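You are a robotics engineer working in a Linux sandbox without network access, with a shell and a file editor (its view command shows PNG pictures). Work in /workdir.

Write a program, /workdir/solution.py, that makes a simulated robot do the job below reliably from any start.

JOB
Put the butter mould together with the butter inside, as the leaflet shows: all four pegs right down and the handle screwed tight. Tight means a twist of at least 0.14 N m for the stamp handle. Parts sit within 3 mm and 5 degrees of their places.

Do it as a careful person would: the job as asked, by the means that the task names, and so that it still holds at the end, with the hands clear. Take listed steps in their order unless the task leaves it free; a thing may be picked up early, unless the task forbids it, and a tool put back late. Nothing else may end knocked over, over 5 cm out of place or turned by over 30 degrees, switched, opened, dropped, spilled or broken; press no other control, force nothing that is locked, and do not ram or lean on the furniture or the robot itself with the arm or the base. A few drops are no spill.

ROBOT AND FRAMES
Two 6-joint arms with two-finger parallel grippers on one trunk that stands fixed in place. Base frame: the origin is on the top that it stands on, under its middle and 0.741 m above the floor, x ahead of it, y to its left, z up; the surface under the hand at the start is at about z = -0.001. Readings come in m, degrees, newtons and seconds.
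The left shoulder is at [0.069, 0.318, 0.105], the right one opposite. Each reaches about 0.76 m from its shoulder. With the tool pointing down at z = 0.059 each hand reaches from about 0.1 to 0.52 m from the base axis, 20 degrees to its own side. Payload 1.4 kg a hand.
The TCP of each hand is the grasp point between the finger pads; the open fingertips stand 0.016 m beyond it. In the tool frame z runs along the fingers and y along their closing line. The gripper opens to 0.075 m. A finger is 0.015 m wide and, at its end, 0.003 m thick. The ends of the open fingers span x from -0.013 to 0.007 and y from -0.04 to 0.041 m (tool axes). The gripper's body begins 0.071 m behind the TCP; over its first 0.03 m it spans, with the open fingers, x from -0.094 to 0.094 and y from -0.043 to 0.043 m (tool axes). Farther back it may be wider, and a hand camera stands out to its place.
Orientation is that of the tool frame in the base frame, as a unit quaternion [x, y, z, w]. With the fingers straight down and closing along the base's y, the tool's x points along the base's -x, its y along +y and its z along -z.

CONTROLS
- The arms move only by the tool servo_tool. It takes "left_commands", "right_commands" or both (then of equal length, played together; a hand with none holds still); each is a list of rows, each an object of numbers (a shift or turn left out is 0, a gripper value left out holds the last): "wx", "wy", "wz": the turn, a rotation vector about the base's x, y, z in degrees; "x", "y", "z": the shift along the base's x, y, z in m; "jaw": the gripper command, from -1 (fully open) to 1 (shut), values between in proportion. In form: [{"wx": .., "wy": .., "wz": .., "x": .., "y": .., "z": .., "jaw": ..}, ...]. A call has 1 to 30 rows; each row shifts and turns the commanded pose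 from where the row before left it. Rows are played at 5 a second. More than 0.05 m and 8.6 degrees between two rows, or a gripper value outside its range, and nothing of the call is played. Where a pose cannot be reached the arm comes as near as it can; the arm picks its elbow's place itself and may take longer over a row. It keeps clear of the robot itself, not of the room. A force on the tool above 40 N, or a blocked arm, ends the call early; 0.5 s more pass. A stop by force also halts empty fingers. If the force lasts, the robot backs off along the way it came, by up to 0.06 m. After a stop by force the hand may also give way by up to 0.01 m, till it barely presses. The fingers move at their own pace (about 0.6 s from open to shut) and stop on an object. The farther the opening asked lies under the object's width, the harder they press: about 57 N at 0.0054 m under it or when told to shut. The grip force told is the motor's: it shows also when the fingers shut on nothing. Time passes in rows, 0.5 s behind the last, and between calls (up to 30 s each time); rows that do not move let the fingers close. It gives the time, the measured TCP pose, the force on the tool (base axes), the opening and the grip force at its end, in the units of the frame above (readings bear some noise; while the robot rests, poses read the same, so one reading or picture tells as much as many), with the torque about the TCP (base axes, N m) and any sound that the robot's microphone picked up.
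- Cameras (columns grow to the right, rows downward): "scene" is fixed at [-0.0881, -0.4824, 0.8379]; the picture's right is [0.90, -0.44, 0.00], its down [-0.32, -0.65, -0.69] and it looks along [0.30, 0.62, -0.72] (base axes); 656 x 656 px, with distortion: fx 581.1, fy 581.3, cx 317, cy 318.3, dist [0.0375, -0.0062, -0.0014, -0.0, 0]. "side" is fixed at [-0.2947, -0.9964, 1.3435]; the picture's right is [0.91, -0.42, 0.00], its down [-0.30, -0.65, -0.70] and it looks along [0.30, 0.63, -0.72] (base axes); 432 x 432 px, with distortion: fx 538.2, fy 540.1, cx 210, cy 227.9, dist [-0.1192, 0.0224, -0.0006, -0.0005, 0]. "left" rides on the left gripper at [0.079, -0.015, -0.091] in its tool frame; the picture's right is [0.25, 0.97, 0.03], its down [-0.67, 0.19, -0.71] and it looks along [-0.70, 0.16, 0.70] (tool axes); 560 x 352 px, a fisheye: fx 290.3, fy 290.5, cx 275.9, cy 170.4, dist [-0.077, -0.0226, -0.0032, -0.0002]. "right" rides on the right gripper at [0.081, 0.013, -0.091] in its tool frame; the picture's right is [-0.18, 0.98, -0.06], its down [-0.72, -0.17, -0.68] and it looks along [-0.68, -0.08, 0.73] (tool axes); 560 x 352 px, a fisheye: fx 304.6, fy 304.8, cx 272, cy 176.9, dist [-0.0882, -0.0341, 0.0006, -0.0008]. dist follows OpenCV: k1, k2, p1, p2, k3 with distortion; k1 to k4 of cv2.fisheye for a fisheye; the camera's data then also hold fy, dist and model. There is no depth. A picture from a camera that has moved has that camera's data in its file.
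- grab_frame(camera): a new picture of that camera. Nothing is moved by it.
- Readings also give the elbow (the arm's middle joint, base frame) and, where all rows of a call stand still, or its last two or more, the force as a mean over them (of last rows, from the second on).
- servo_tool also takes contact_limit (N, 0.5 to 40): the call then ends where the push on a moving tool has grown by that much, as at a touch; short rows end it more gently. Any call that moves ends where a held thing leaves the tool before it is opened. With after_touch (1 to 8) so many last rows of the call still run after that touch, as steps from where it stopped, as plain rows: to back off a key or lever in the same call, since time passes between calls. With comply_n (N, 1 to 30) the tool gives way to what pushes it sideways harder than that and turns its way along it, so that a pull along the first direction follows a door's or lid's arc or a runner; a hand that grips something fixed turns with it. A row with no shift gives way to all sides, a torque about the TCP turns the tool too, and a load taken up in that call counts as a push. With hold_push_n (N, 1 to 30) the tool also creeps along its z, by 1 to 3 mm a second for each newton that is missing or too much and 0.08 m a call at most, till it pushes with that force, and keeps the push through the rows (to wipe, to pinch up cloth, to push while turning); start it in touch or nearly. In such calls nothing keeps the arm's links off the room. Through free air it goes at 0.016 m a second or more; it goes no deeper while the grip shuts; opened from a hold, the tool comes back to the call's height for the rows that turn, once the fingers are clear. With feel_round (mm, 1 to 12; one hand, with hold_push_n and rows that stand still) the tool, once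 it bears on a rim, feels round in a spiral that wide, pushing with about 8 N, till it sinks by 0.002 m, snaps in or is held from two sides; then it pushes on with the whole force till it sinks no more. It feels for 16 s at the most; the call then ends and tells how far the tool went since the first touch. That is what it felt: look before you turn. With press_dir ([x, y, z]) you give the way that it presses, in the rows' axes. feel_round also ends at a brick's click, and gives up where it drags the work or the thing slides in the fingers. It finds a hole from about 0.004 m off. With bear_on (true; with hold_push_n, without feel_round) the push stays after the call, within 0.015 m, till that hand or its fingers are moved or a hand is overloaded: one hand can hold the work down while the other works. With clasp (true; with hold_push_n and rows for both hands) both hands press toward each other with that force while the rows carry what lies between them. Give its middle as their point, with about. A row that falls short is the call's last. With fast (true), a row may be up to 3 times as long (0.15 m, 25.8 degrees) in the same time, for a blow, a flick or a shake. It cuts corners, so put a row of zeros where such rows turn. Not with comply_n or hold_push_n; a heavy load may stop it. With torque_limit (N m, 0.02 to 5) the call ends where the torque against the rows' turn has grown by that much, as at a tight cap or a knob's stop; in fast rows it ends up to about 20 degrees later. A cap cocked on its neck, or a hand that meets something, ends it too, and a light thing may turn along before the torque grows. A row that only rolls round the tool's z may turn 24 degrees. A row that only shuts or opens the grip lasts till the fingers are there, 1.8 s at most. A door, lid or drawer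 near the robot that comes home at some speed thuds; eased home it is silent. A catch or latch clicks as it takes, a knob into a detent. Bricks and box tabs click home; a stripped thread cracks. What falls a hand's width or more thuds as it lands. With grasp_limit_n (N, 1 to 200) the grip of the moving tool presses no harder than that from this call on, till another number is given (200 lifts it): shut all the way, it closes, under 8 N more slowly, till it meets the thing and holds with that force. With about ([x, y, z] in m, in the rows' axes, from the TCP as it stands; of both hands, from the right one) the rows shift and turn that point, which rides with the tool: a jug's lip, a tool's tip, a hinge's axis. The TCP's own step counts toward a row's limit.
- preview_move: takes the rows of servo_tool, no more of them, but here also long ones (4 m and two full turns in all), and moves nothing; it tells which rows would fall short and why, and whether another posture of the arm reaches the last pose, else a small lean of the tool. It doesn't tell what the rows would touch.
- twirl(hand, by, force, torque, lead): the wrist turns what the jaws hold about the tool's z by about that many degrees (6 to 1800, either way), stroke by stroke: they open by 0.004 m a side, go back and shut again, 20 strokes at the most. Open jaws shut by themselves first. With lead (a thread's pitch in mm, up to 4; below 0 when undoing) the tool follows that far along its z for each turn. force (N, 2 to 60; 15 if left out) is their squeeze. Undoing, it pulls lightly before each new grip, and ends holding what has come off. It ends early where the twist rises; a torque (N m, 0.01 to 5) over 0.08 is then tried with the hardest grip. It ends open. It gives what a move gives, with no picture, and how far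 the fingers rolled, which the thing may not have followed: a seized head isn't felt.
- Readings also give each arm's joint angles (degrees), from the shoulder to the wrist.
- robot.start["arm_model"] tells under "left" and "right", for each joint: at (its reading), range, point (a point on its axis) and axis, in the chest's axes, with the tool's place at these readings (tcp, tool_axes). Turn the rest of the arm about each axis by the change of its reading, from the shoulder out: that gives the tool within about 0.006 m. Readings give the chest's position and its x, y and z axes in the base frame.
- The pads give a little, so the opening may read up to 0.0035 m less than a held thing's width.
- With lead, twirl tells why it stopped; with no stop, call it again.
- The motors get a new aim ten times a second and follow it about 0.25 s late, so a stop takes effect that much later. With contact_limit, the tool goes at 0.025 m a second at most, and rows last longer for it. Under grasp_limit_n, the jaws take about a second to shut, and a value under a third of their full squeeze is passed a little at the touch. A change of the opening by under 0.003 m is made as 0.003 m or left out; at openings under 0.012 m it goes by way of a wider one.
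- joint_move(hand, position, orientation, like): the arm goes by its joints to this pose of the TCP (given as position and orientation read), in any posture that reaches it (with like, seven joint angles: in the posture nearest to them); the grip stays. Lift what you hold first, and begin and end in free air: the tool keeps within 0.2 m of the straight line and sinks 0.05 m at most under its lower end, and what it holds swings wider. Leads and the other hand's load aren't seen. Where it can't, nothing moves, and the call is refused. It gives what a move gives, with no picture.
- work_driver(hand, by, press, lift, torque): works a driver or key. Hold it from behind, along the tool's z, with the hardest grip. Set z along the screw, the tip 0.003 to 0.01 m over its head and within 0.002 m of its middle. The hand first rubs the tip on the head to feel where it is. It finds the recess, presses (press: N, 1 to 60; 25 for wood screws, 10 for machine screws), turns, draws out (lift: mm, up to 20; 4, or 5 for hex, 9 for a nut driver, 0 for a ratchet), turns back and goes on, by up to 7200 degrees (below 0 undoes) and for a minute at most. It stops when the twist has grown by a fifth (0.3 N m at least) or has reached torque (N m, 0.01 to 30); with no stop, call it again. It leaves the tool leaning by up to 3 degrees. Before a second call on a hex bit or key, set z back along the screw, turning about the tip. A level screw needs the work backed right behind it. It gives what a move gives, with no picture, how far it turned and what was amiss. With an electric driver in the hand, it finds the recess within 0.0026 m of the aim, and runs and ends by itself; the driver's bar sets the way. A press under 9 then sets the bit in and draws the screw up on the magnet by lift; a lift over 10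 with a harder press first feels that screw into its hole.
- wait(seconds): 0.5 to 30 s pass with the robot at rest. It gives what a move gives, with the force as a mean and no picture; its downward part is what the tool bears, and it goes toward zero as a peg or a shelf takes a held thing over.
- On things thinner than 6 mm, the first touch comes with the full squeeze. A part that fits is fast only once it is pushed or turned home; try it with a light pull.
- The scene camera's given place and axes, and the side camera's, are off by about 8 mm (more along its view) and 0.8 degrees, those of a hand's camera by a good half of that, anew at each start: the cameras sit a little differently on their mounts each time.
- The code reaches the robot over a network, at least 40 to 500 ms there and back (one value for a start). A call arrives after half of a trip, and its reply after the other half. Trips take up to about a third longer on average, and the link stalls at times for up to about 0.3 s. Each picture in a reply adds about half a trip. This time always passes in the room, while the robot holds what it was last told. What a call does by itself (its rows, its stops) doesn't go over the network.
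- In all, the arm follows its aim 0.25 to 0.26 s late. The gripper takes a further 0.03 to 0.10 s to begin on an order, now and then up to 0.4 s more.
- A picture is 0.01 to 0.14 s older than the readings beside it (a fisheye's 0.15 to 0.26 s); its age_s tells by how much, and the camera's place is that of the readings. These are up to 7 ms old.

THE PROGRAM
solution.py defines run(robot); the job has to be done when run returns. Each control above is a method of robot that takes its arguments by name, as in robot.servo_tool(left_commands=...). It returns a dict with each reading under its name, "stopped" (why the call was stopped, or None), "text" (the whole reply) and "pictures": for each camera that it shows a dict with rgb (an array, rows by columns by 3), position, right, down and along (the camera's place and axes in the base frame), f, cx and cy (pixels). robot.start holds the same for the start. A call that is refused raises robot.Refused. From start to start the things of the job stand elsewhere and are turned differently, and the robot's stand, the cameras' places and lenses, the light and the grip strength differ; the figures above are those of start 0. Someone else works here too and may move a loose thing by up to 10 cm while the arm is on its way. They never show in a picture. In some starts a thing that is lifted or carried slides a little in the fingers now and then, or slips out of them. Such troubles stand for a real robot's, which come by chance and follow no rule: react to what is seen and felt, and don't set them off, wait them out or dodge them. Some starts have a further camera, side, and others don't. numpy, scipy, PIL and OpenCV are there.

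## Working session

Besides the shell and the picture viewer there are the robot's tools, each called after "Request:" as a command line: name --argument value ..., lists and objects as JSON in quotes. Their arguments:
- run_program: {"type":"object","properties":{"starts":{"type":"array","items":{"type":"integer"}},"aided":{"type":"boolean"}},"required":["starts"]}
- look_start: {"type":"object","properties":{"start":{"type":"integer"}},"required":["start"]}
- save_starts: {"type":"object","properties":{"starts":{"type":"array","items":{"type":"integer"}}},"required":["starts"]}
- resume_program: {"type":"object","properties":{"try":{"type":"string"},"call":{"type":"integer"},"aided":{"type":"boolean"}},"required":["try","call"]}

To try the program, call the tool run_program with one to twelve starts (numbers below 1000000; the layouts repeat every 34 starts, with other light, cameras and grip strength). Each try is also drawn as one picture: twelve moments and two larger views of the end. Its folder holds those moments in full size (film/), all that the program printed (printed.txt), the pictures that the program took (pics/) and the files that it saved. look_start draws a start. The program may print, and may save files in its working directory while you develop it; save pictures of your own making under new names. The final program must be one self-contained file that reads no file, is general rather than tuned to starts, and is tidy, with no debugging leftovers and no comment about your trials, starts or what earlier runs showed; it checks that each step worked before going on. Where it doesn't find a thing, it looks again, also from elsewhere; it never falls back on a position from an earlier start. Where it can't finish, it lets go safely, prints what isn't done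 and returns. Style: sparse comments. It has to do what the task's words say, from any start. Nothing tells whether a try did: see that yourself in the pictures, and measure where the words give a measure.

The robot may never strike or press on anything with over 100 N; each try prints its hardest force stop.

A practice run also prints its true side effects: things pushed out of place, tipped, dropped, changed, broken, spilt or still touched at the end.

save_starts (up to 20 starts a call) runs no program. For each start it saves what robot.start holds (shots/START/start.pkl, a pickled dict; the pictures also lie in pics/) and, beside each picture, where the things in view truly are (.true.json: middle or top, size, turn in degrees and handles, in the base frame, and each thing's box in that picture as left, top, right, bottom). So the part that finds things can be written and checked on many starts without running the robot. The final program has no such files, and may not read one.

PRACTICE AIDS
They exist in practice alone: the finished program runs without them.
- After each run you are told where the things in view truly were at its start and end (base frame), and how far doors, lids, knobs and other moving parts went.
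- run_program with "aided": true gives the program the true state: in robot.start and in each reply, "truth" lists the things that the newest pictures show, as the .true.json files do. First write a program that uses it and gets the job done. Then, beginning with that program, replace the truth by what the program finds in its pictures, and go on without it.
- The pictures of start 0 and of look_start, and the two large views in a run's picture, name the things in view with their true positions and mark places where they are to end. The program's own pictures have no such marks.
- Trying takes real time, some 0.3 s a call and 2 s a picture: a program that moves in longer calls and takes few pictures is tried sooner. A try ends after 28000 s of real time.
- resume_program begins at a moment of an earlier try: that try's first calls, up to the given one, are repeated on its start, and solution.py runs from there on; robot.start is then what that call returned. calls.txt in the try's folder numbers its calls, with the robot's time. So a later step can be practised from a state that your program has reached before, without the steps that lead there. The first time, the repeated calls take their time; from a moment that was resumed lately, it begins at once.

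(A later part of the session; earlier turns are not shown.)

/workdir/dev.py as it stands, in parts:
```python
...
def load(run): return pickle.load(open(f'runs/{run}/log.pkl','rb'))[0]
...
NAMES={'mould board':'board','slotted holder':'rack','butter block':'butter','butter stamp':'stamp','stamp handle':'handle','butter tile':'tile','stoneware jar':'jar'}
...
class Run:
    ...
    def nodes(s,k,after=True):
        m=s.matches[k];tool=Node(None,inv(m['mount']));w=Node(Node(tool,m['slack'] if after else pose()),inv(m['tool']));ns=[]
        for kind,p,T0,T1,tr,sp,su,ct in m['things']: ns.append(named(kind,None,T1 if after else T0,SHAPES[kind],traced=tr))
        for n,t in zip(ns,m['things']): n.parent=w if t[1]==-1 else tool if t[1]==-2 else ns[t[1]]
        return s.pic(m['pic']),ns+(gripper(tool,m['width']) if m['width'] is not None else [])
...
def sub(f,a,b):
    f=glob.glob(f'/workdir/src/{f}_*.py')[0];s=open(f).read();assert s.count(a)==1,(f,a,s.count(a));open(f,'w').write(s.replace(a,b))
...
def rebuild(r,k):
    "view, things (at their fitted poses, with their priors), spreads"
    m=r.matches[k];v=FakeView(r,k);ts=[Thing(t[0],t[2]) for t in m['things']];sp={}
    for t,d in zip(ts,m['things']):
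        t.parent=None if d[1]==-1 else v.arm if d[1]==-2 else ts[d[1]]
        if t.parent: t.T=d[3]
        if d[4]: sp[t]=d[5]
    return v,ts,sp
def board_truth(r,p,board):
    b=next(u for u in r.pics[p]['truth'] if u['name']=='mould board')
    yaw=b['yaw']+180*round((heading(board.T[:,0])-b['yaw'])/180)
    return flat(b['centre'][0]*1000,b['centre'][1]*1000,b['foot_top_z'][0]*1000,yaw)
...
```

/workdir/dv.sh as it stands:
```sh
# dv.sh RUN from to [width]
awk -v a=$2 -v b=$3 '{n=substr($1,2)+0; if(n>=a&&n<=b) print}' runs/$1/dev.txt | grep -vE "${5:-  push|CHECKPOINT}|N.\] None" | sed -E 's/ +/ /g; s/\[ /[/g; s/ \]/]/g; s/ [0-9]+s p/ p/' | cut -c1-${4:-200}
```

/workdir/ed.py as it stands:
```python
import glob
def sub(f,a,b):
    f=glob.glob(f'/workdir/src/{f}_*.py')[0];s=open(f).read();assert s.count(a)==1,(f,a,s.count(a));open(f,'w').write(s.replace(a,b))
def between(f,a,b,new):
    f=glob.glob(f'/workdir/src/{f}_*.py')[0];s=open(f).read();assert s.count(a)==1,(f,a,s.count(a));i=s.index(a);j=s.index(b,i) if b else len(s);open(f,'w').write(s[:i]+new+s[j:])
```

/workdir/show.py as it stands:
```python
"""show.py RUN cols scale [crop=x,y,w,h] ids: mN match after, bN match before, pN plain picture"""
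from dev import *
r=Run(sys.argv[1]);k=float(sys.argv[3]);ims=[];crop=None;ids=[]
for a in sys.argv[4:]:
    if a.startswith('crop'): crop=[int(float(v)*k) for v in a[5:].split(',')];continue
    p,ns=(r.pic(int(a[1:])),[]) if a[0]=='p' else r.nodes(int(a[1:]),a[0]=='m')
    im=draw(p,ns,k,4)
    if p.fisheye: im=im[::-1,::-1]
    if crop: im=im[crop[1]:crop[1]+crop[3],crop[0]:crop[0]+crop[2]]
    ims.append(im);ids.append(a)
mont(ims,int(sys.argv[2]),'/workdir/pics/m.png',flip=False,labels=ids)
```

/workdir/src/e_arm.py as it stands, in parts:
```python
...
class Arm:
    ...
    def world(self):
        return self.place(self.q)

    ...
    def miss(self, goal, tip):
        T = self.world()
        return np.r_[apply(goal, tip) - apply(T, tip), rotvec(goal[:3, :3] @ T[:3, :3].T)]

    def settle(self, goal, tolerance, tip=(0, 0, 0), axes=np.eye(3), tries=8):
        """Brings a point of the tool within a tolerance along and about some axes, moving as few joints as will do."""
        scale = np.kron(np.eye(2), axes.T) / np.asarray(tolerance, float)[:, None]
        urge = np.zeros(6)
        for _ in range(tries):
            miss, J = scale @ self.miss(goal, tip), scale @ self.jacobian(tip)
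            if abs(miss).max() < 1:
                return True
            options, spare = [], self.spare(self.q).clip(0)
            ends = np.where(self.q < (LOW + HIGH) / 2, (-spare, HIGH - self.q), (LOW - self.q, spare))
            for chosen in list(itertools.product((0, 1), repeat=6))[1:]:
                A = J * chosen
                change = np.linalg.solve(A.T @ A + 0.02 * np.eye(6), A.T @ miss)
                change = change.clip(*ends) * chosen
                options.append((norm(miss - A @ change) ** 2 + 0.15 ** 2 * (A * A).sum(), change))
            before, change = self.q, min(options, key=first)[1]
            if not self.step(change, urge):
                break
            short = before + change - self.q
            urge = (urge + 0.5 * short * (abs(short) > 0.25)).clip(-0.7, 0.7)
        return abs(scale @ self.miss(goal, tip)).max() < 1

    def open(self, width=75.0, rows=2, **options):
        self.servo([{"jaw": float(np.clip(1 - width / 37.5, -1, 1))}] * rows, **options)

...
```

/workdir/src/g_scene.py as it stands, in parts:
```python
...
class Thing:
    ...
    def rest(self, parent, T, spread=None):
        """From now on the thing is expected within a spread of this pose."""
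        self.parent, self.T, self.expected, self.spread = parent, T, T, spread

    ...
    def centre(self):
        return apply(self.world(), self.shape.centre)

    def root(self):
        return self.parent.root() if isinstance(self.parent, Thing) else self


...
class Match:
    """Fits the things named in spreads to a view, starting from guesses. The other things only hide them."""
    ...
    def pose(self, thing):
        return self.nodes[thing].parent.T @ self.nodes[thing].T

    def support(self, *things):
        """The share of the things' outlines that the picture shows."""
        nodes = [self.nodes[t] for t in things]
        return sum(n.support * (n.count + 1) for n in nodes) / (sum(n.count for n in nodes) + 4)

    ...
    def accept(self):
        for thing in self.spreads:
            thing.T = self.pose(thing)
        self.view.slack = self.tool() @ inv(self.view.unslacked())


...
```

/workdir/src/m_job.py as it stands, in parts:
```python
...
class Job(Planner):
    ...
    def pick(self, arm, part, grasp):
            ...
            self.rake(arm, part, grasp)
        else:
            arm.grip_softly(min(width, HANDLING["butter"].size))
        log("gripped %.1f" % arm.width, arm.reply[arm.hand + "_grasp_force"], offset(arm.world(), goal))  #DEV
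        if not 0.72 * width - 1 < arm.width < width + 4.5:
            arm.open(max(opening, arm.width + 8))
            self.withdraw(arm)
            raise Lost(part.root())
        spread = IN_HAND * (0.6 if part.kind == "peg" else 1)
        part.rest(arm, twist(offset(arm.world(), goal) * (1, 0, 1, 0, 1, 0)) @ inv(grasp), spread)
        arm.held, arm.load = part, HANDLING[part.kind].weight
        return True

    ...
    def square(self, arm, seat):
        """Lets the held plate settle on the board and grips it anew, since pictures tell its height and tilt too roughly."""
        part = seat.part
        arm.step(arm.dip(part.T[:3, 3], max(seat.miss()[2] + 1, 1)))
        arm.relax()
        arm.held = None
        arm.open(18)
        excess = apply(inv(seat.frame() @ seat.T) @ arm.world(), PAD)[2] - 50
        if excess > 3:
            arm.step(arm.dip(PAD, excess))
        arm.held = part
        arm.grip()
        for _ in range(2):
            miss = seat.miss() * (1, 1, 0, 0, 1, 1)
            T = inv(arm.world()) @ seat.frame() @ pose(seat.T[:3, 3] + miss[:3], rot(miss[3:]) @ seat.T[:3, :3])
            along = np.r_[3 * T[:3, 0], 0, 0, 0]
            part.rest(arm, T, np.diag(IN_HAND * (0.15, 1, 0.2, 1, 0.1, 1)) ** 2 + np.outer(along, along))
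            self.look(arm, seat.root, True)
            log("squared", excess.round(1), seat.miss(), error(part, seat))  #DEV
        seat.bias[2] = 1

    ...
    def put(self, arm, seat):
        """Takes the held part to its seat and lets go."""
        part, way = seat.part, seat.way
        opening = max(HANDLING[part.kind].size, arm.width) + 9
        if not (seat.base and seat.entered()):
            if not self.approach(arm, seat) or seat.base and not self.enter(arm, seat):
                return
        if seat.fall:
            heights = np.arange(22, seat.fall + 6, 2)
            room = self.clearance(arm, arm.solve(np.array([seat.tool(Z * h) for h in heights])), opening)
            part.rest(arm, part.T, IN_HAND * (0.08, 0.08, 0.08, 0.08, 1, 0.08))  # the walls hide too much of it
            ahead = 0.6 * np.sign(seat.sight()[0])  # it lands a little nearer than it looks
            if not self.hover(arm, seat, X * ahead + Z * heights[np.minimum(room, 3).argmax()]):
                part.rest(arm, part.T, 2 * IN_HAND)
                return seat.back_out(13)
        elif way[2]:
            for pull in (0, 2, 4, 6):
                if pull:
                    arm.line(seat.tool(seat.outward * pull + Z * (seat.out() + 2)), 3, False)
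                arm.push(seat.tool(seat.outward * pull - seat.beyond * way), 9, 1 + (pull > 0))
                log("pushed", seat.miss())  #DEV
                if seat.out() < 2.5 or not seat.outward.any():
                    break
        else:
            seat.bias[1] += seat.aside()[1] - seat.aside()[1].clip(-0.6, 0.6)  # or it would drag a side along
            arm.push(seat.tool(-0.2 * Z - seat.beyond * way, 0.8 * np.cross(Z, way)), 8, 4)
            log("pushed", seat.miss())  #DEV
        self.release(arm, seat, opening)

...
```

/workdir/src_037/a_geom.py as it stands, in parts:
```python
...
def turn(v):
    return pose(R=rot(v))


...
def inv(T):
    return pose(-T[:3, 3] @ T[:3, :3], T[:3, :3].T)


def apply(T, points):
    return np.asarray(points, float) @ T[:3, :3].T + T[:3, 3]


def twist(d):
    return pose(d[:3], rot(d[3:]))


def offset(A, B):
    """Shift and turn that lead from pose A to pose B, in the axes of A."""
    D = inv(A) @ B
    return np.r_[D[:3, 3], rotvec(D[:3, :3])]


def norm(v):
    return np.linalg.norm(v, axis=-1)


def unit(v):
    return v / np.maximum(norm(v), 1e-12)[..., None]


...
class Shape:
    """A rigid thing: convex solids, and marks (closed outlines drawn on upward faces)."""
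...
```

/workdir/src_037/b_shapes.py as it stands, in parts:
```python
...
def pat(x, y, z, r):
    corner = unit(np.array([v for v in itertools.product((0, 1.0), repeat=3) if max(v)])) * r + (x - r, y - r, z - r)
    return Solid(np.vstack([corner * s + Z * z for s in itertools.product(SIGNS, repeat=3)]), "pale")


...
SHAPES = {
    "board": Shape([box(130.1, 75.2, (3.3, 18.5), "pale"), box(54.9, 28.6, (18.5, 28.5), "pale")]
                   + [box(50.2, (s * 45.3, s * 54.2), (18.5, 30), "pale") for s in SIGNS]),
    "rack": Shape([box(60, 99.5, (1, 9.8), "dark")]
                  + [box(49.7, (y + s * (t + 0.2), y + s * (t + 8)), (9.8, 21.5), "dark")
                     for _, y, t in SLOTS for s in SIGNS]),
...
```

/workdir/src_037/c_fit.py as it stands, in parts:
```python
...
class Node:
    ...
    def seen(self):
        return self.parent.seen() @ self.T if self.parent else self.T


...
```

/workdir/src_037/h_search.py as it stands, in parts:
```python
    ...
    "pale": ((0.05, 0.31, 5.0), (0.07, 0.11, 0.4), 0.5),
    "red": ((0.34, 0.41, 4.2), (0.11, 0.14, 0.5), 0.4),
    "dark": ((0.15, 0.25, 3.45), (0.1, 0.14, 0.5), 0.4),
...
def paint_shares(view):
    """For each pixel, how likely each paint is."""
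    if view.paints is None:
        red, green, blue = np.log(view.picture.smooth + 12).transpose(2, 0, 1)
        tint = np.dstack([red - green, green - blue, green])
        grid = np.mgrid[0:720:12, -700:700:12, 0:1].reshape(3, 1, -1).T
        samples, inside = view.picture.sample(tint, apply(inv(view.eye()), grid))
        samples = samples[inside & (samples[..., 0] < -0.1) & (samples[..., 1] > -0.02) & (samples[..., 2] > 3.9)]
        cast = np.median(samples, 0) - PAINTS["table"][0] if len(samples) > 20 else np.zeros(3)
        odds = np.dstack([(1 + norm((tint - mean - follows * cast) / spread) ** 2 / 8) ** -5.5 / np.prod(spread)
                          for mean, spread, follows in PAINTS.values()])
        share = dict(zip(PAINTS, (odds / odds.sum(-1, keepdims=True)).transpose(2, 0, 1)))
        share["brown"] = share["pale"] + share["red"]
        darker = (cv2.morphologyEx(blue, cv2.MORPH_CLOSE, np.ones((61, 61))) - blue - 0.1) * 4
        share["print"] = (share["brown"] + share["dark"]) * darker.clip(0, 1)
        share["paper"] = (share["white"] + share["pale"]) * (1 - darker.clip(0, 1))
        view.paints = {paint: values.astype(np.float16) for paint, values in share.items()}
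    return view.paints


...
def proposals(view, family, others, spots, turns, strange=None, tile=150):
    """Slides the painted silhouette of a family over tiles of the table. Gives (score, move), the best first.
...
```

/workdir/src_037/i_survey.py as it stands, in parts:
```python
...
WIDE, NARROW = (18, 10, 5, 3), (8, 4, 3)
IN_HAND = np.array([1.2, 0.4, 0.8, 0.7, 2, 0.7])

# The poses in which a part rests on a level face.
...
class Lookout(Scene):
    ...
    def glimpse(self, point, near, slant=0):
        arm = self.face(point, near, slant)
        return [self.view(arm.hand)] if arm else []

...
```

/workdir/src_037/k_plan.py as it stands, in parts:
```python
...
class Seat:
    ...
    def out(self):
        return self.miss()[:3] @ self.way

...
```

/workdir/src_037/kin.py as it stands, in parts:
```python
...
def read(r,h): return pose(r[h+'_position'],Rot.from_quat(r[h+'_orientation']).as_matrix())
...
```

View /workdir/pics/m.png

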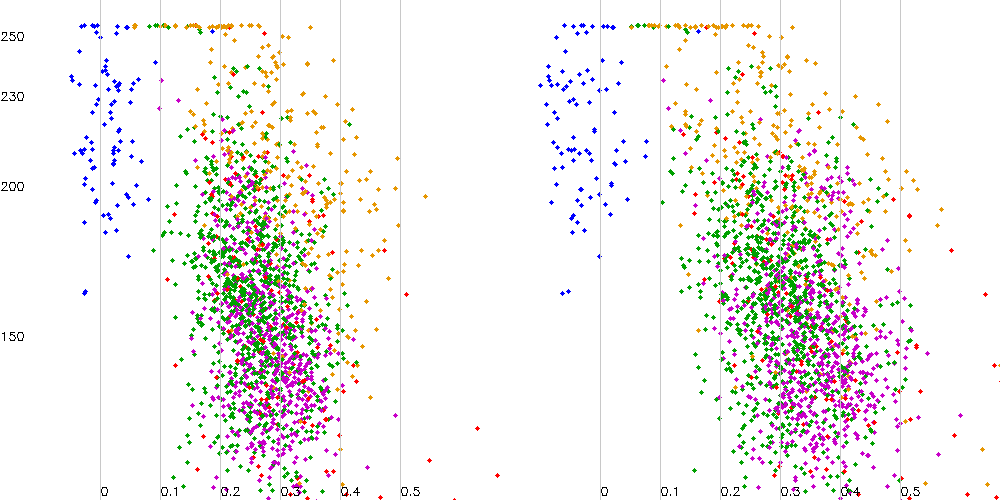

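```bash
cd /workdir && cat > e37.py <<'E'
from ed import *
sub('h','''    "red": ((0.34''','''    "glaring": ((0, 0.16, 5.58), (0.04, 0.055, 0.1), 0),
    "red": ((0.34''')
sub('h','''        share["brown"] =''','''        share["pale"] = share["pale"] + share.pop("glaring")
        share["brown"] =''')
sub('i','''        for _ in range(2):
            before = root.centre()
            views = self.glimpse(before, 190 + root.shape.radius)''','''        for slant in (0, 35, 35):
            before = root.centre()
            views = self.glimpse(before, 190 + root.shape.radius, slant)''')
E
python3 e37.py; cat > t94.py <<'E'
from dev import *
r=Run('039_start352');ims=[]
for k in (213,216,219,225,228,234):
    v,ts,sp=rebuild(r,k);b=next(t for t in ts if t.kind=='butter');b.T=pose()
    P=proposals(v,[b],[t for t in ts if t is not b],[(236,-103)],[turn(Z*a) for a in range(0,180,12)])
    print(k,r.matches[k]['pic'],P and round(P[0][0],2))
    ims.append(np.hstack([v.picture.rgb,np.dstack([paint_shares(v)['pale']*255]*3).astype(np.uint8)]))
cv2.imwrite('pics/m.png',cv2.resize(np.vstack(ims[:4]),None,fx=.5,fy=.5)[...,::-1])
E
python3 t94.py
```

```text
213 30 0.52
216 31 0.62
219 32 0.11
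225 34 0.33
228 35 0.15
234 37 0.32
```

View /workdir/pics/m.png

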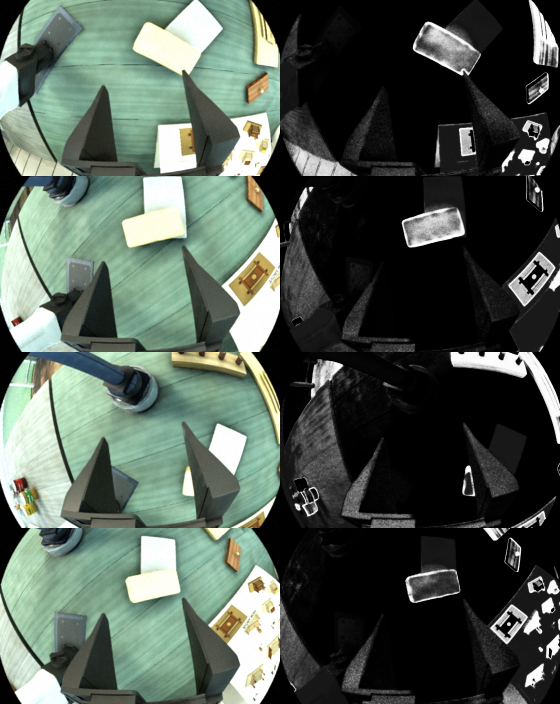

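```bash
cd /workdir && python3 -c "
from ed import *
sub('h','((0, 0.16, 5.58), (0.04, 0.055, 0.1), 0)','((0, 0.15, 5.58), (0.04, 0.068, 0.08), 0)')" && python3 t94.py | tr '\n' ';'; sh dv.sh 039_start349 355 363 250 | tail -4; python3 show.py 039_start349 2 1.5 m495 m497 m498 m499
```

```text
213 30 0.62;216 31 0.67;219 32 0.2;225 34 0.48;228 35 0.17;234 37 0.32;[358 p93 m491] RESULT peg True 0.85/23 [0.1 0. 0.3 -0.1 0.1 -0.] true [74.8 36.9 68.] t0 err [-0.3 0.2 -0.3]
[362 p94 m492] look 0.86 slack [0.1 -0.2 -0.4 0. 0.2 -0.] | peg 0.64/10 [-0. -0.1 0.2 -0. -0.1 -0.] | peg 0.78/14 [0.1 -0.1 -0.4 0.1 0.1 0.] | peg 0.55/7 [-0.1 -0.1 0.1 -0.1 0. -0.] | peg 0.79/15 [0.1 -0.2 0.5 -0.2 -0.3 0.] | board 0.87/249 [-0.3 -2.
[362 p94 m492] CREEP [-0.5 -1.3 -1.9 0.4] ['[', '0.4'] ['[-1.5', '36.2'] ['[-62.2', '-0.7'] ['[62.1', '-0.3']
[362 p94 m492] PLAN butter left tilt 10 cost 1.1 direct
```

View /workdir/pics/m.png

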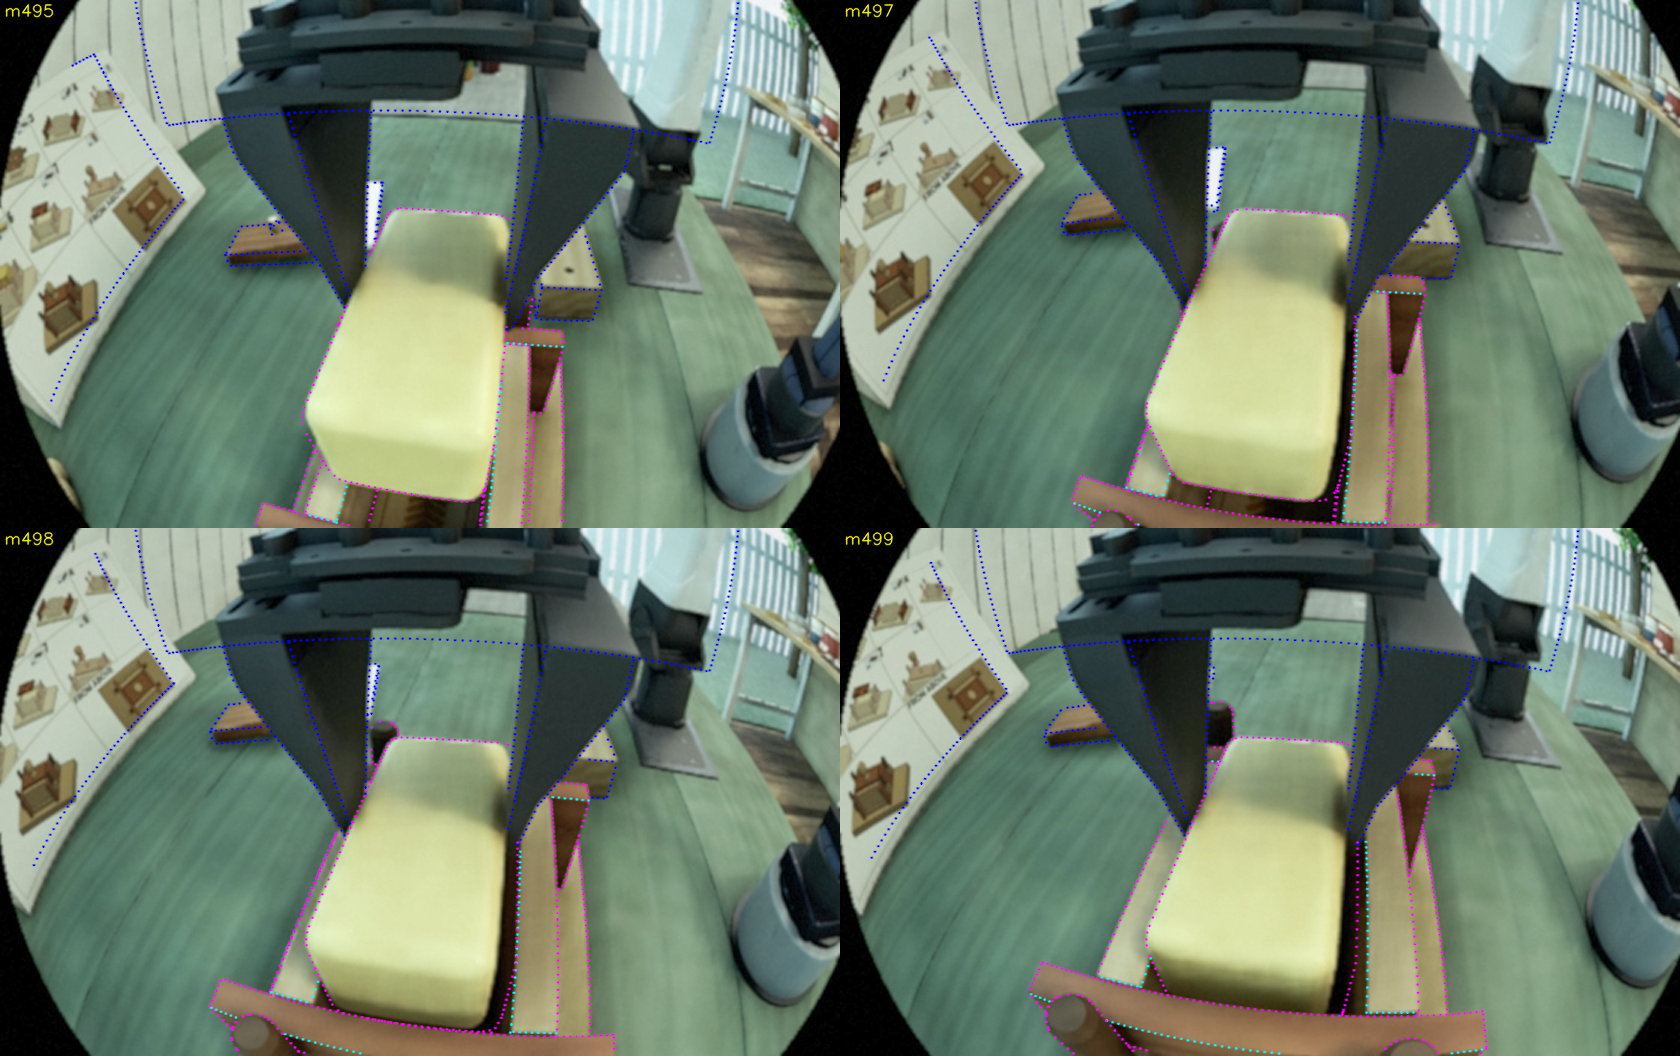

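```bash
cd /workdir && cat t84.py; cat > t95.py <<'E'
from dev import *
r=Run('039_start349')
for m in r.moves:
    if 366<=m[2]<=378: print(m[0],m[2],m[3].round(1),'->',np.atleast_2d(m[4])[-1].round(1),'got',m[5].round(1),m[7])
E
python3 t95.py
```

```text
from dev import *
import re,collections
if not os.path.exists('cases.pkl'):
  C=[];rng=np.random.default_rng(0)
  for d in sorted(sum((glob.glob('runs/'+g) for g in ('036_*','033_*','030_*')),[])):
    r=Run(d[5:]);L=open(r.dir+'/dev.txt').read().splitlines();firsts={}
    for k,m in enumerate(r.matches): firsts.setdefault(m['pic'],k)
    for l in L:
        t=re.search(r'\] (hover|CREEP|pecked|settled)',l)
        if not t or 'true' not in l and t[1]!='CREEP' or rng.random()>0.3: continue
        p=int(re.search(r' p(\d+)',l)[1]);k=firsts[p];m=r.matches[k]
        if any(' p%d '%p in x and 'TAKEN' in x for x in L) or not any(u['name']=='mould board' for u in r.pics[p]['truth']): continue
        C.append((dict(m,pic=0),r.pics[p]))
  pickle.dump(C,open('cases.pkl','wb'))
C=pickle.load(open('cases.pkl','rb'))
def trial(name,**shapes):
    old=dict(SHAPES);SHAPES.update({k.replace('_',' '):v for k,v in shapes.items()});E=collections.defaultdict(list);sup=[]
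    for m,pic in C:
        r=Run.__new__(Run);r.matches=[m];r.pics=[pic]
        v,ts,sp=rebuild(r,0);board=next(t for t in ts if t.kind=='board')
        M=Match(v,ts,sp,m['doubt'],m['reaches']);M.accept();sup.append((M.support(board),M.support(*sp)))
        B=board_truth(r,0,board);back=inv(M.nodes[board].seen())
        for t in sp:
            n=M.nodes[t]
            if t is board or n.count<12: continue
            est=apply(back@n.seen(),n.shape.centre)
            cs=[apply(inv(B),np.array(u['centre'])*1000) for u in pic['truth'] if NAMES.get(u['name'],u['name'])==t.kind]
            if not cs: continue
            e=min(cs,key=lambda c:norm(c-est))-est
            if norm(e)<6: E[t.kind[:4] if t.parent is v.arm else 'seated'].append(np.r_[e,unit(back[:3,3]-est)])
    print(name,'sup %.3f %.3f'%tuple(np.mean(sup,0)),*['| %s along %.2f rms %s'%(k,(np.array(E[k])[:,:2]*np.array(E[k])[:,3:5]).sum()/(np.array(E[k])[:,3:5]**2).sum(),np.sqrt((np.array(E[k])[:,:3]**2).mean(0))) for k in ('seated','end ','peg')],flush=True)
    SHAPES.update(old)
def board(x=129.6,y=74.6,z=4.8,top=20,px=54.7,py=28.4,r0=45,r1=53.8,rz=31.5,dz=0,k=1):
    return Shape([Solid((b.points-20*Z)*k+(20+dz)*Z,'pale') for b in [box(x,y,(z,top),"pale"),box(px,py,(top,30),"pale")]+[box(50,(s*r0,s*r1),(top,rz),"pale") for s in SIGNS]])
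if __name__=='__main__':
    print(len(C),[u['size'] for u in C[0][1]['truth'] if u['name']=='mould board'])
    for a in sys.argv[1:]: trial(a,board=eval('board(%s)'%a))
follow 368 [-28.6  35.1 -19.5 -23.6  -5.1 -32.5] -> [-28.6  35.5 -12.1 -31.4  -4.9 -32.9] got [-28.6  35.7 -13.  -30.6  -5.  -33.3] [0.5, -0.6, 2.4]
step 369 [-28.6  35.7 -13.  -30.6  -5.  -33.3] -> [0.  0.3 0.  0.  0.  0.5] got [-28.6  36.3 -13.  -30.4  -5.1 -32.8] [-5.1, 2.2, -0.4]
step 370 [-28.6  36.3 -13.  -30.4  -5.1 -32.8] -> [ 0.  -0.3  0.   0.   0.  -0.4] got [-28.6  36.3 -13.  -30.4  -5.1 -33.3] [0.1, 0.1, -1.9]
step 371 [-28.6  36.3 -13.  -30.4  -5.1 -33.3] -> [ 0.  -0.3  0.   0.   0.   0. ] got [-28.6  36.3 -13.  -30.4  -5.1 -33.3] [-0.2, 0.2, -1.2]
step 372 [-28.6  36.3 -13.  -30.4  -5.1 -33.3] -> [ 0.  -0.3  0.   0.   0.   0. ] got [-28.6  36.3 -13.  -30.4  -5.1 -33.3] [-0.6, -0.3, -2.1]
step 373 [-28.6  36.3 -13.  -30.4  -5.1 -33.3] -> [ 0.   0.  -0.3  0.   0.   0.4] got [-28.6  36.2 -14.2 -30.4  -5.1 -32.8] [-3.6, 0.4, -2.1]
follow 378 [-28.6  36.2 -14.6 -30.2  -5.3 -32.7] -> [-28.5  35.7 -19.5 -24.8  -5.3 -32.7] got [-28.5  36.1 -20.1 -24.3  -5.5 -32.7] [-2.5, 0.7, -4.5]
```

```bash
cd /workdir && cat > t96.py <<'E'
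from dev import *
import re
from multiprocessing import Pool
if not os.path.exists('bcases.pkl'):
  C=[]
  for d in sorted(glob.glob('runs/02[2-9]*')+glob.glob('runs/0[34]*')):
    try: r=Run(d[5:]);L=open(r.dir+'/dev.txt').read().splitlines()
    except Exception: continue
    firsts={}
    for k,m in enumerate(r.matches): firsts.setdefault(m['pic'],k)
    g=None
    for l in L:
        if '] gripped' in l: g=int(re.search(r' p(-?\d+)',l)[1])
        if '] hover ' in l and g is not None and 'true' in l:
            p=int(re.search(r' p(\d+)',l)[1]);m=r.matches[firsts[p]]
            if any(t[0]=='butter' and t[1]==-2 for t in m['things']) and p-g<9:
                C.append((d[5:],[(dict(r.matches[firsts[i]],pic=0),r.pics[i]) for i in range(g+1,p+1) if i in firsts]))
            g=None
  pickle.dump(C,open('bcases.pkl','wb'))
C=pickle.load(open('bcases.pkl','rb'))
def one(a):
    (run,seq),spread,shape=a;T=None;out=[]
    if shape: SHAPES['butter']=Shape([pat(*shape)])
    for m,pic in seq[:-1]:
        r=Run.__new__(Run);r.matches=[m];r.pics=[pic]
        v,ts,sp=rebuild(r,0);board=next(t for t in ts if t.kind=='board');b=next(t for t in ts if t.kind=='butter')
        b.T=b.expected if T is None else T;sp[b]=spread
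        M=Match(v,ts,sp,m['doubt'],m['reaches']);M.accept();T=b.T
        try:
            B=board_truth(r,0,board);back=inv(M.nodes[board].seen());n=M.nodes[b]
            e=next(apply(inv(B),np.array(u['centre'])*1000) for u in pic['truth'] if u['name']=='butter block')-apply(back@n.seen(),n.shape.centre)
            s=np.sign(back[0,3]);out.append(np.r_[e*(s,s,1),offset(b.expected,T),M.support(b)])
        except StopIteration: pass
    return np.array(out)
def trial(name,spread,shape=None,show=False):
    with Pool(2) as P: O=P.map(one,[(c,np.array(spread),shape) for c in C])
    for lab,E in (('last',np.array([o[-1] for o in O])),('prev',np.array([o[-2] for o in O]))):
        h=norm(E[:,:2]-E[:,:2].mean(0));print(name,lab,len(E),'mean',E[:,:3].mean(0),'sd',E[:,:3].std(0),'worst',np.sort(h)[-4:].round(1),[C[i][0][-3:] for i in np.argsort(h)[-3:]],flush=True)
    return O
if __name__=='__main__':
    for a in sys.argv[1:]: eval('trial(a,%s)'%a)
E
time python3 t96.py "IN_HAND" "(1.2,.1,.8,.7,2,.7)" "(1.2,.1,.8,.2,2,.2)" "(.6,.1,.4,.2,2,.2)" "(1.2,.2,.8,.35,2,.35)"
```

```text
Traceback (most recent call last):
  File "/workdir/t96.py", line 41, in <module>
    for a in sys.argv[1:]: eval('trial(a,%s)'%a)
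                           ~~~~^^^^^^^^^^^^^^^^^
  File "<string>", line 1, in <module>
  File "/workdir/t96.py", line 37, in trial
    for lab,E in (('last',np.array([o[-1] for o in O])),('prev',np.array([o[-2] for o in O]))):
                                    ~^^^^
IndexError: index -1 is out of bounds for axis 0 with size 0

real	1m9.417s
user	2m4.880s
sys	0m1.681s
```

```bash
cd /workdir && python3 - <<'E'
import pickle
C=pickle.load(open('bcases.pkl','rb'));print(len(C))
ok=lambda p:p['truth'] and {'mould board','butter block'}<={u['name'] for u in p['truth']}
C=[c for c in C if sum(bool(ok(p)) for m,p in c[1][:-1])>=2];print(len(C));pickle.dump(C,open('bcases.pkl','wb'))
E
export OMP_NUM_THREADS=1 OPENBLAS_NUM_THREADS=1; time python3 t96.py "IN_HAND" "(1.2,.1,.8,.7,2,.7)" "(1.2,.1,.8,.2,2,.2)" "(.6,.1,.4,.2,2,.2)" "(1.2,.2,.8,.35,2,.35)"
```

```text
90
89
IN_HAND last 89 mean [ 0.09 -0.25  0.3 ] sd [2.13 0.86 1.81] worst [ 2.6  2.7  4.9 17.6] ['t27', '349', 't31']
IN_HAND prev 89 mean [ 0.09 -0.21  0.24] sd [1.4  1.04 1.84] worst [ 2.5  2.8  2.9 10.7] ['rt0', '349', 't31']
(1.2,.1,.8,.7,2,.7) last 89 mean [ 0.21 -0.14  0.58] sd [2.07 0.6  1.58] worst [ 2.   2.1  2.2 17.6] ['309', 't10', 't31']
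(1.2,.1,.8,.7,2,.7) prev 89 mean [ 0.13 -0.16  0.35] sd [1.28 0.8  1.4 ] worst [2.2 2.4 2.4 8.9] ['t20', 'rt0', 't31']
(1.2,.1,.8,.2,2,.2) last 89 mean [ 0.11 -0.14  0.27] sd [2.13 0.59 2.  ] worst [ 1.9  2.1  2.2 18.6] ['309', 't10', 't31']
(1.2,.1,.8,.2,2,.2) prev 89 mean [ 0.03 -0.18  0.12] sd [1.16 0.77 1.43] worst [1.9 2.2 2.5 7.9] ['333', 'rt0', 't31']
(.6,.1,.4,.2,2,.2) last 89 mean [-0.25 -0.23 -0.25] sd [2.11 0.63 1.98] worst [ 2.   2.4  3.1 18.3] ['t10', '344', 't31']
(.6,.1,.4,.2,2,.2) prev 89 mean [-0.25 -0.25 -0.4 ] sd [1.29 0.79 1.33] worst [2.  2.1 2.3 9.6] ['t10', 'rt0', 't31']
(1.2,.2,.8,.35,2,.35) last 89 mean [ 0.2  -0.13  0.51] sd [2.07 0.66 1.65] worst [ 2.2  2.3  2.4 17.8] ['rt0', '309', 't31']
(1.2,.2,.8,.35,2,.35) prev 89 mean [ 0.13 -0.13  0.39] sd [1.25 0.86 1.37] worst [2.3 2.4 2.7 8.7] ['t14', 'rt0', 't31']
real	1m47.426s
user	3m17.730s
sys	0m0.922s
```

```bash
cd /workdir && cat > t97.py <<'E'
from dev import *
import re
from multiprocessing import Pool
if not os.path.exists('kcases.pkl'):
  C={}
  for d in sorted(glob.glob('runs/0[34]*')):
    try: r=Run(d[5:]);L=open(r.dir+'/dev.txt').read().splitlines()
    except Exception: continue
    firsts={}
    for k,m in enumerate(r.matches): firsts.setdefault(m['pic'],k)
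    g=None
    for l in L:
        if '] gripped' in l: g=int(re.search(r' p(-?\d+)',l)[1])
        if 'TAKEN' in l or 'LOST' in l or 'MEET' in l: g=None
        if '] pecked ' in l and g is not None and 'true' in l:
            p=int(re.search(r' p(\d+)',l)[1]);m=r.matches[firsts[p]]
            kind=next(t[0] for t in m['things'] if t[1]==-2)
            if p-g<6 and any(u['name']==NAMES.get(kind,kind) for u in r.pics[p-1]['truth']) and any(u['name']=='mould board' for u in r.pics[p-1]['truth']):
                C.setdefault(kind,[]).append((d[5:],[(dict(r.matches[firsts[i]],pic=0),r.pics[i]) for i in range(g+1,p) if i in firsts]))
            g=None
  C={k:v[::max(1,len(v)//50)] for k,v in C.items() if k not in('butter','end piece')}
  pickle.dump(C,open('kcases.pkl','wb'))
C=pickle.load(open('kcases.pkl','rb'))
def one(a):
    (run,seq),spread=a;T=None
    for m,pic in seq:
        r=Run.__new__(Run);r.matches=[m];r.pics=[pic]
        v,ts,sp=rebuild(r,0);board=next(t for t in ts if t.kind=='board');b=next(t for t in ts if t.parent is v.arm)
        b.T=b.expected if T is None or norm(offset(T,b.expected))>20 else T;sp[b]=sp[b]*spread
        M=Match(v,ts,sp,m['doubt'],m['reaches']);M.accept();T=b.T
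    B=board_truth(r,0,board);back=inv(M.nodes[board].seen());n=M.nodes[b];est=apply(back@n.seen(),n.shape.centre)
    e=min((apply(inv(B),np.array(u['centre'])*1000)-est for u in pic['truth'] if NAMES.get(u['name'],u['name'])==b.kind),key=norm)
    s=unit((back[:3,3]-est)*(1,1,0));return np.r_[e@s,e@np.cross(Z,s),e[2]]
def trial(name,spread):
    print(name,end=' ')
    for k in C:
        with Pool(2) as P: E=np.array(P.map(one,[(c,np.array(spread)) for c in C[k]]))
        E=E[norm(E)<12];h=norm(E[:,:2]);print('|',k[:4],len(E),E.mean(0).round(1),E.std(0),np.sort(h)[-3:].round(1),end=' ')
    print(flush=True)
if __name__=='__main__':
    for a in sys.argv[1:]: eval('trial(a,%s)'%a)
E
sed -i "s/NAMES.get(kind,kind) for u in r.pics\[p-1\]/{v:k for k,v in NAMES.items()}.get(kind,kind) for u in r.pics[p-1]/" t97.py
export OMP_NUM_THREADS=1 OPENBLAS_NUM_THREADS=1; time python3 t97.py "1" "(1,.3,1,1,1,1)" "(1,.3,1,.3,1,.3)"
```

```text
1 | long 93 [ 0.2  0.2 -0.3] [0.82 0.66 0.77] [1.9 2.1 6. ] | peg 53 [ 0.5  0.1 -0.7] [0.75 0.61 0.7 ] [1.9 2.  2.3] | stam 46 [ 0.4 -0.1 -0.9] [0.9  0.9  0.59] [2.3 2.5 2.6] | hand 47 [ 0.3 -0.1  0.7] [1.15 0.9  0.9 ] [2.5 3.  3.2] 
(1,.3,1,1,1,1) | long 93 [ 0.2  0.2 -0.3] [0.82 0.67 0.76] [2.  2.1 6. ] | peg 53 [ 0.5  0.1 -0.7] [0.74 0.62 0.7 ] [1.9 2.  2.2] | stam 46 [ 0.4 -0.1 -1. ] [0.93 0.91 0.78] [2.4 2.5 2.5] | hand 47 [ 0.2 -0.1  0.6] [1.14 0.93 0.92] [2.6 3.  3.4] 
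(1,.3,1,.3,1,.3) | long 93 [ 0.2  0.2 -0.3] [0.78 0.67 0.76] [2.  2.1 5.7] | peg 53 [ 0.4  0.1 -0.7] [0.72 0.64 0.7 ] [2.  2.  2.1] | stam 46 [ 0.3 -0.1 -1. ] [0.94 0.9  0.76] [2.2 2.5 2.6] | hand 47 [ 0.2 -0.1  0.7] [1.13 0.93 0.87] [2.6 3.  3.4] 
real	2m11.220s
user	4m2.791s
sys	0m3.:00s
```

```bash
cd /workdir && cat > e38.py <<'E'
from ed import *
sub('m','''        spread = IN_HAND * (0.6 if part.kind == "peg" else 1)
        part.rest(arm, twist(offset(arm.world(), goal) * (1, 0, 1, 0, 1, 0)) @ inv(grasp), spread)
''','''        part.rest(arm, twist(offset(arm.world(), goal) * (1, 0, 1, 0, 1, 0)) @ inv(grasp), IN_HAND * SURER.get(part.kind, 1))
''')
sub('m','part.rest(arm, part.T, 2 * IN_HAND)','part.rest(arm, part.T, 2 * IN_HAND * SURER["butter"])')
sub('i','''0.7, 2, 0.7])
''','''0.7, 2, 0.7])  # how a part may lie between the pads
SURER = {"peg": 0.6, "butter": (1, 0.25, 1, 0.3, 1, 0.3)}
''')
sub('e','''        for _ in range(tries):
            miss, J''','''        for tried in range(tries + 3):
            miss, J''')
sub('e','''            if abs(miss).max() < 1:
                return True
''','''            if abs(miss).max() < (1 if tried < tries else 2.5):
                break
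''')
sub('e','''        return abs(scale @ self.miss(goal, tip)).max() < 1
''','')
E
python3 e38.py; grep -n "settle(" src/*.py | cut -c1-110; sh dv.sh 039_start355 90 240 150 "look|part |push |CHECK|slide" | awk 'NR%2==1' | head -24;  sh dv.sh 039_start355 385 410 190 "push |CHECK" | head -14; sh dv.sh 039_start356 490 506 170 "CHECK" | head
```

```text
src/e_arm.py:296:    def settle(self, goal, tolerance, tip=(0, 0, 0), axes=np.eye(3), tries=8):
src/m_job.py:53:            arm.settle(goal, (1.2, 0.7, 1.2, 1, 1.5, 1), PAD, goal[:3, :3], 5)
src/m_job.py:212:                arm.settle(start, np.multiply(seat.aim, 1 if last else 2), tip, seat.frame()[
src/m_job.py:274:            arm.settle(seat.tool(shift), seat.aim, apply(seat.part.T, 15 * Z), seat.frame()[:
src/m_job.py:402:        arm.settle(self.arc(handle, [grasp])[0], (1, 1, 1.5, 1.5, 1.5, 5), tries=4)
[90 p31 m258] find handle True 0.82+0.78 [515.9 103.1 14.3] left err [0.1 -0.1 0.7] 
[99 p33 m260] gripped 13.5 53.9 [-0.6 0.2 0.2 0.3 -0.9 -0.]
[123 p39 m302] settled [2.1 1.1 18.5 0.5 0.3 -0.1] [0. 0. 0.]
[130 p41 m304] settled [2.1 -0.2 18.2 0.4 0.5 -0.2] true [-14.8 -41.2 62.] t1 err [-17.2 -4.1 -8.2]
[140 p42 m305] pecked [2.7 -1. 18.4 -0.1 0.3 1.2] [1.8 -1. 0.] [6.4, 1.0, 3.8] true [-15.8 -41.5 62.] t1 err [-18.7 -3.8 -8.4]
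[153 p43 m312] settled [1.7 -1.2 18.9 0.1 -0.8 0.1] [-0.2 -0. 0.]
[160 p45 m320] settled [1.6 -1.8 18.9 -0.2 -0.2 0.4] true [-18. -41.1 62.] t2 err [-19.5 -2.7 -8.9]
[170 p46 m321] pecked [0.4 -2.1 19.3 -0.3 -0.9 -0.1] [1.7 -2.6 0.] [3.7, 0.2, 3.6] true [-19. -41.3 62.] t2 err [-18.8 -2.7 -9.3]
[183 p47 m328] settled [-0.1 -1.7 19. 0.7 0.2 0.1] [-0.2 -0. 0.]
[190 p49 m342] settled [0.2 -2. 18.9 0.1 0. 0.1] true [-19. -41.3 62.] t2 err [-19.2 -2.6 -8.9]
[200 p50 m349] pecked [0. -2. 18.7 -0.2 -0.1 0.2] [0.8 -3. 0.] [6.1, -0.7, 3.0] true [-19. -41.3 62.] t2 err [-18.9 -2.8 -8.7]
[213 p51 m356] settled [-0.1 -1.2 18.6 0.7 0.1 0.1] [-0. 0.2 0.]
[216 p52 m363] TROUBLE the long side does not go into its place
[225 p53 m364] PLAN long side left tilt -0 cost 1.3 direct
[389 p88 m477] pushed [-1.1 0.9 1.1 -0. 0.1 -0.2]
[394 p89 m478] look 0.89 slack [-0.1 -0. -0.1 -0. -0.1 0.] | end piece 0.87/82 [-0.1 -0.4 -0.4 0.1 0.1 0.1] | board 0.92/115 [-0.6 -0.1 -0. -0. -0. -0.1]
[394 p89 m478] RESULT end piece True 0.87/82 [0.4 0.6 -0.4 -0.1 0.1 0.1] true [62.1 0.1 52.] t0 err [0.6 -0.6 0.3]
[396 p90 m479] look 0.91 slack [0.2 -0.4 -0.8 0.5 -0.1 0.3] | board 0.91/160 [1.9 -1.3 0. -0. -0. -0.]
[396 p90 m497] slide? end piece 0.47 -> 0.58 [-0.5 14.6 0. 0.1 -0. -0.] 
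[396 p90 m497] CREEP [-0.3 -9.2 1.2 0.1] ['[', '-0.3'] ['[-8.6', '36.'] ['[-67.2', '-0.4'] ['[62.1', '0.1']
[396 p90 m497] PLAN end piece left tilt -0 cost 0.0 direct
[398 p91 m498] look 0.78 slack [0.1 -0.1 -0.2 -0.4 0. 0.] | board 0.88/140 [-2. 1.3 -0. 0. -0. -0.2]
[398 p91 m498] part 0.50/97 err [-1.9 -11.9 -0.2]
[400 p92 m499] look 0.65 slack [-0.1 0. -0.7 0.3 -0.3 -0.1] | board 0.80/147 [0. -0.1 0. -0. 0. 0.2]
[400 p92 m499] part 0.07/115 err [-3.5 -10.7 -0.1]
[400 p92 m499] LOST end piece
[402 p93 m500] look 0.84 slack [0.8 -0.4 -1.3 -0. 0. -0.] | end piece 0.46/66 [-0.5 -2.1 0.6 -1.1 0.4 -1.6] | board 0.93/219 [-0.1 -0.3 0. 0. 0. 0.4]
[402 p93 m518] slide? end piece 0.46 -> 0.81 [-0.8 12.4 -0. 4.7 -0.6 7.1] TAKEN
[491 p124 m423] look 0.80 slack [0.1 0. 0.6 0.2 -0.2 0.] | board 0.94/68 [-2.1 1. -0. -0. -0. -0.1]
[496 p124 m423] stroke 35 True 0.06 7.3 [-1.9 -0. 74.] err [3.3 3.3 -9.3]
[500 p125 m424] look 0.77 slack [-0. -0. -0.1 0.1 0.1 -0.] | board 0.92/94 [-0.1 -0.7 -0. -0. 0. 0.1]
[500 p125 m424] TROUBLE the handle is off its stud
[500 p125 m424] STROKE left 35 0
[504 p126 m425] look 0.90 slack [-0.2 0.1 -1.3 -0.1 -0.1 0.] | board 0.93/112 [0.8 -1.6 0. -0. -0. 0.7]
```

```bash
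cd /workdir && sh dv.sh 039_start355 99 128 165 "push |CHECK" | head -24; sh dv.sh 039_start356 470 530 110 "CHECK|look" | head -12
```

```text
[99 p33 m260] gripped 13.5 53.9 [-0.6 0.2 0.2 0.3 -0.9 -0.]
[103 p34 m261] look 0.54 slack [1.9 0.1 5.1 0.3 -1.3 -0.1] | long side 0.86/111 [2.2 -0.4 -0.4 -0.6 -0.4 -0.1] | board 0.54/177 [-8.1 -1.5 -0. 0. 0. -2.6]
[103 p34 m267] slide? long side 0.86 -> 0.88 [0.2 0. 0.1 -0.1 -0. 0.] 
[105 p35 m268] look 0.53 slack [2.7 0. 5.5 0.1 -0.9 -0.1] | long side 0.78/112 [0.3 0.1 0.1 -0. -0.1 -0.] | board 0.53/170 [-5.8 0.8 -0. 0. 0. -0.7]
[105 p35 m274] slide? long side 0.78 -> 0.79 [-0. 0. 0.1 -0. 0.1 -0.] 
[107 p36 m275] look 0.65 slack [2.7 0.3 4.1 0.2 -0.9 -0.1] | long side 0.84/112 [-0.2 0. 0.1 0. 0.1 0.] | board 0.65/172 [5.1 -3.2 -0. 0. 0. 1.4]
[107 p36 m281] slide? long side 0.84 -> 0.85 [-0. -0. -0.1 -0. -0. -0.] 
[109 p37 m282] look 0.55 slack [2.1 -0. 3.9 0.3 -0.8 -0.2] | long side 0.84/112 [0.4 -0. -0.1 -0. -0.2 0.] | board 0.55/174 [-0.7 1.4 -0. 0. 0. -1.]
[109 p37 m288] slide? long side 0.84 -> 0.85 [0.1 -0. -0.1 0. -0.1 0.] 
[111 p38 m289] look 0.61 slack [0.9 1. 1.7 0.4 -0.6 -0.6] | long side 0.87/112 [-0.3 -0. -0. 0. 0.1 0.] | board 0.61/191 [0. -1.1 -0. 0. 0. 0.8]
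[111 p38 m295] slide? long side 0.87 -> 0.89 [-0. 0. -0. 0. 0. -0.] 
[115 p39 m296] look 0.55 slack [-2. 0.8 2. 0.2 0.8 -0.7] | long side 0.86/112 [-0.1 0.1 0.1 0.1 0.1 -0.] | board 0.55/203 [-2.8 -0.8 -0. 0. -0. 0.8]
[115 p39 m302] slide? long side 0.86 -> 0.89 [-0. -0. -0. 0.1 0. 0.] 
[115 p39 m302] settled [4.2 1.9 18.5 -0.5 0.4 -1.3] true [-12.2 -39.5 62.] t1 err [-16.7 -5. -8.5]
[123 p39 m302] settled [2.1 1.1 18.5 0.5 0.3 -0.1] [0. 0. 0.]
[125 p40 m303] look 0.57 slack [-0.3 -0.5 0.2 -0.4 -0.1 0.] | long side 0.91/112 [0. 0. -0. -0. -0.1 -0.] | board 0.57/201 [-0.3 0.5 -0. -0. 0. 0.4]
[125 p40 m303] pecked [2.9 0. 18.2 0.7 0.1 -0.5] [2.3 0.7 0.] [5.6, -0.2, 3.8] true [-13.9 -41. 62.] t2 err [-16.8 -3.9 -8.2]
[471 p120 m419] pecked [-0.7 -0.5 -1.4 2.1 1.1 -1.] [-0.6 -0.4 0.] [-3.1, -0.3, -0.1] true [1. -1. 126.] t2 er
[472 p120 m419] push [0.9 0.9 -0.9 -0. 0.3 0.2] [0. 0.3 0. 0. 0. 0.] [3.5, 2.5, 1.1]
[472 p120 m419] pushed [-0.9 0.6 -1.6 -0.3 -0. -0.2]
[477 p121 m420] RESULT handle True 0.86/45 [0.4 0.3 0.1 0.1 0.1 0.] true [1. 1. 125.] t0 err [0.2 -0.9 -1.1]
[477 p121 m420] STROKE left 35 0
[487 p123 m422] stroke 35 True 0.06 0.2 [0.5 1.4 74.2] err [1.7 1.5 -1.4]
[496 p124 m423] stroke 35 True 0.06 7.3 [-1.9 -0. 74.] err [3.3 3.3 -9.3]
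[500 p125 m424] TROUBLE the handle is off its stud
[500 p125 m424] STROKE left 35 0
[512 p127 m426] stroke 35 True 0.04 -1.8 [-0.9 -0. 74.] err [1.2 1.4 -1.2]
[520 p128 m427] stroke 35 True 0.03 -2.2 [-0.9 0.2 74.] err [1.3 0.6 -1.8]
[529 p129 m428] stroke 35 True 0.06 -3.4 [-0.9 0.2 74.1] err [2. 1.1 -1.6]
```

```bash
cd /workdir && python3 show.py 039_start355 2 1.5 b261 m261; grep tune runs/039_start355/dev.txt | tail -9 | sed -E 's/ +/ /g' | cut -c1-150 | sed -n '1p;9p'
```

```text
[54 149s p18 m58] tune left [2.2 1.8 2.2 2.2 3.1 2.6 2.2 0.8] [397.6 208.1 -0. ] [ 0.6 0.1 -1.1 -0.1 -2.4 1.1]
[74 208s p26 m66] tune right [2.3 1.3 0.9 1.3 2.2 1.5 2.5 1.2] [399.1 213.1 -0. ] [-0. 0.9 -1.1 -1.2 -2.3 -2.5]
```

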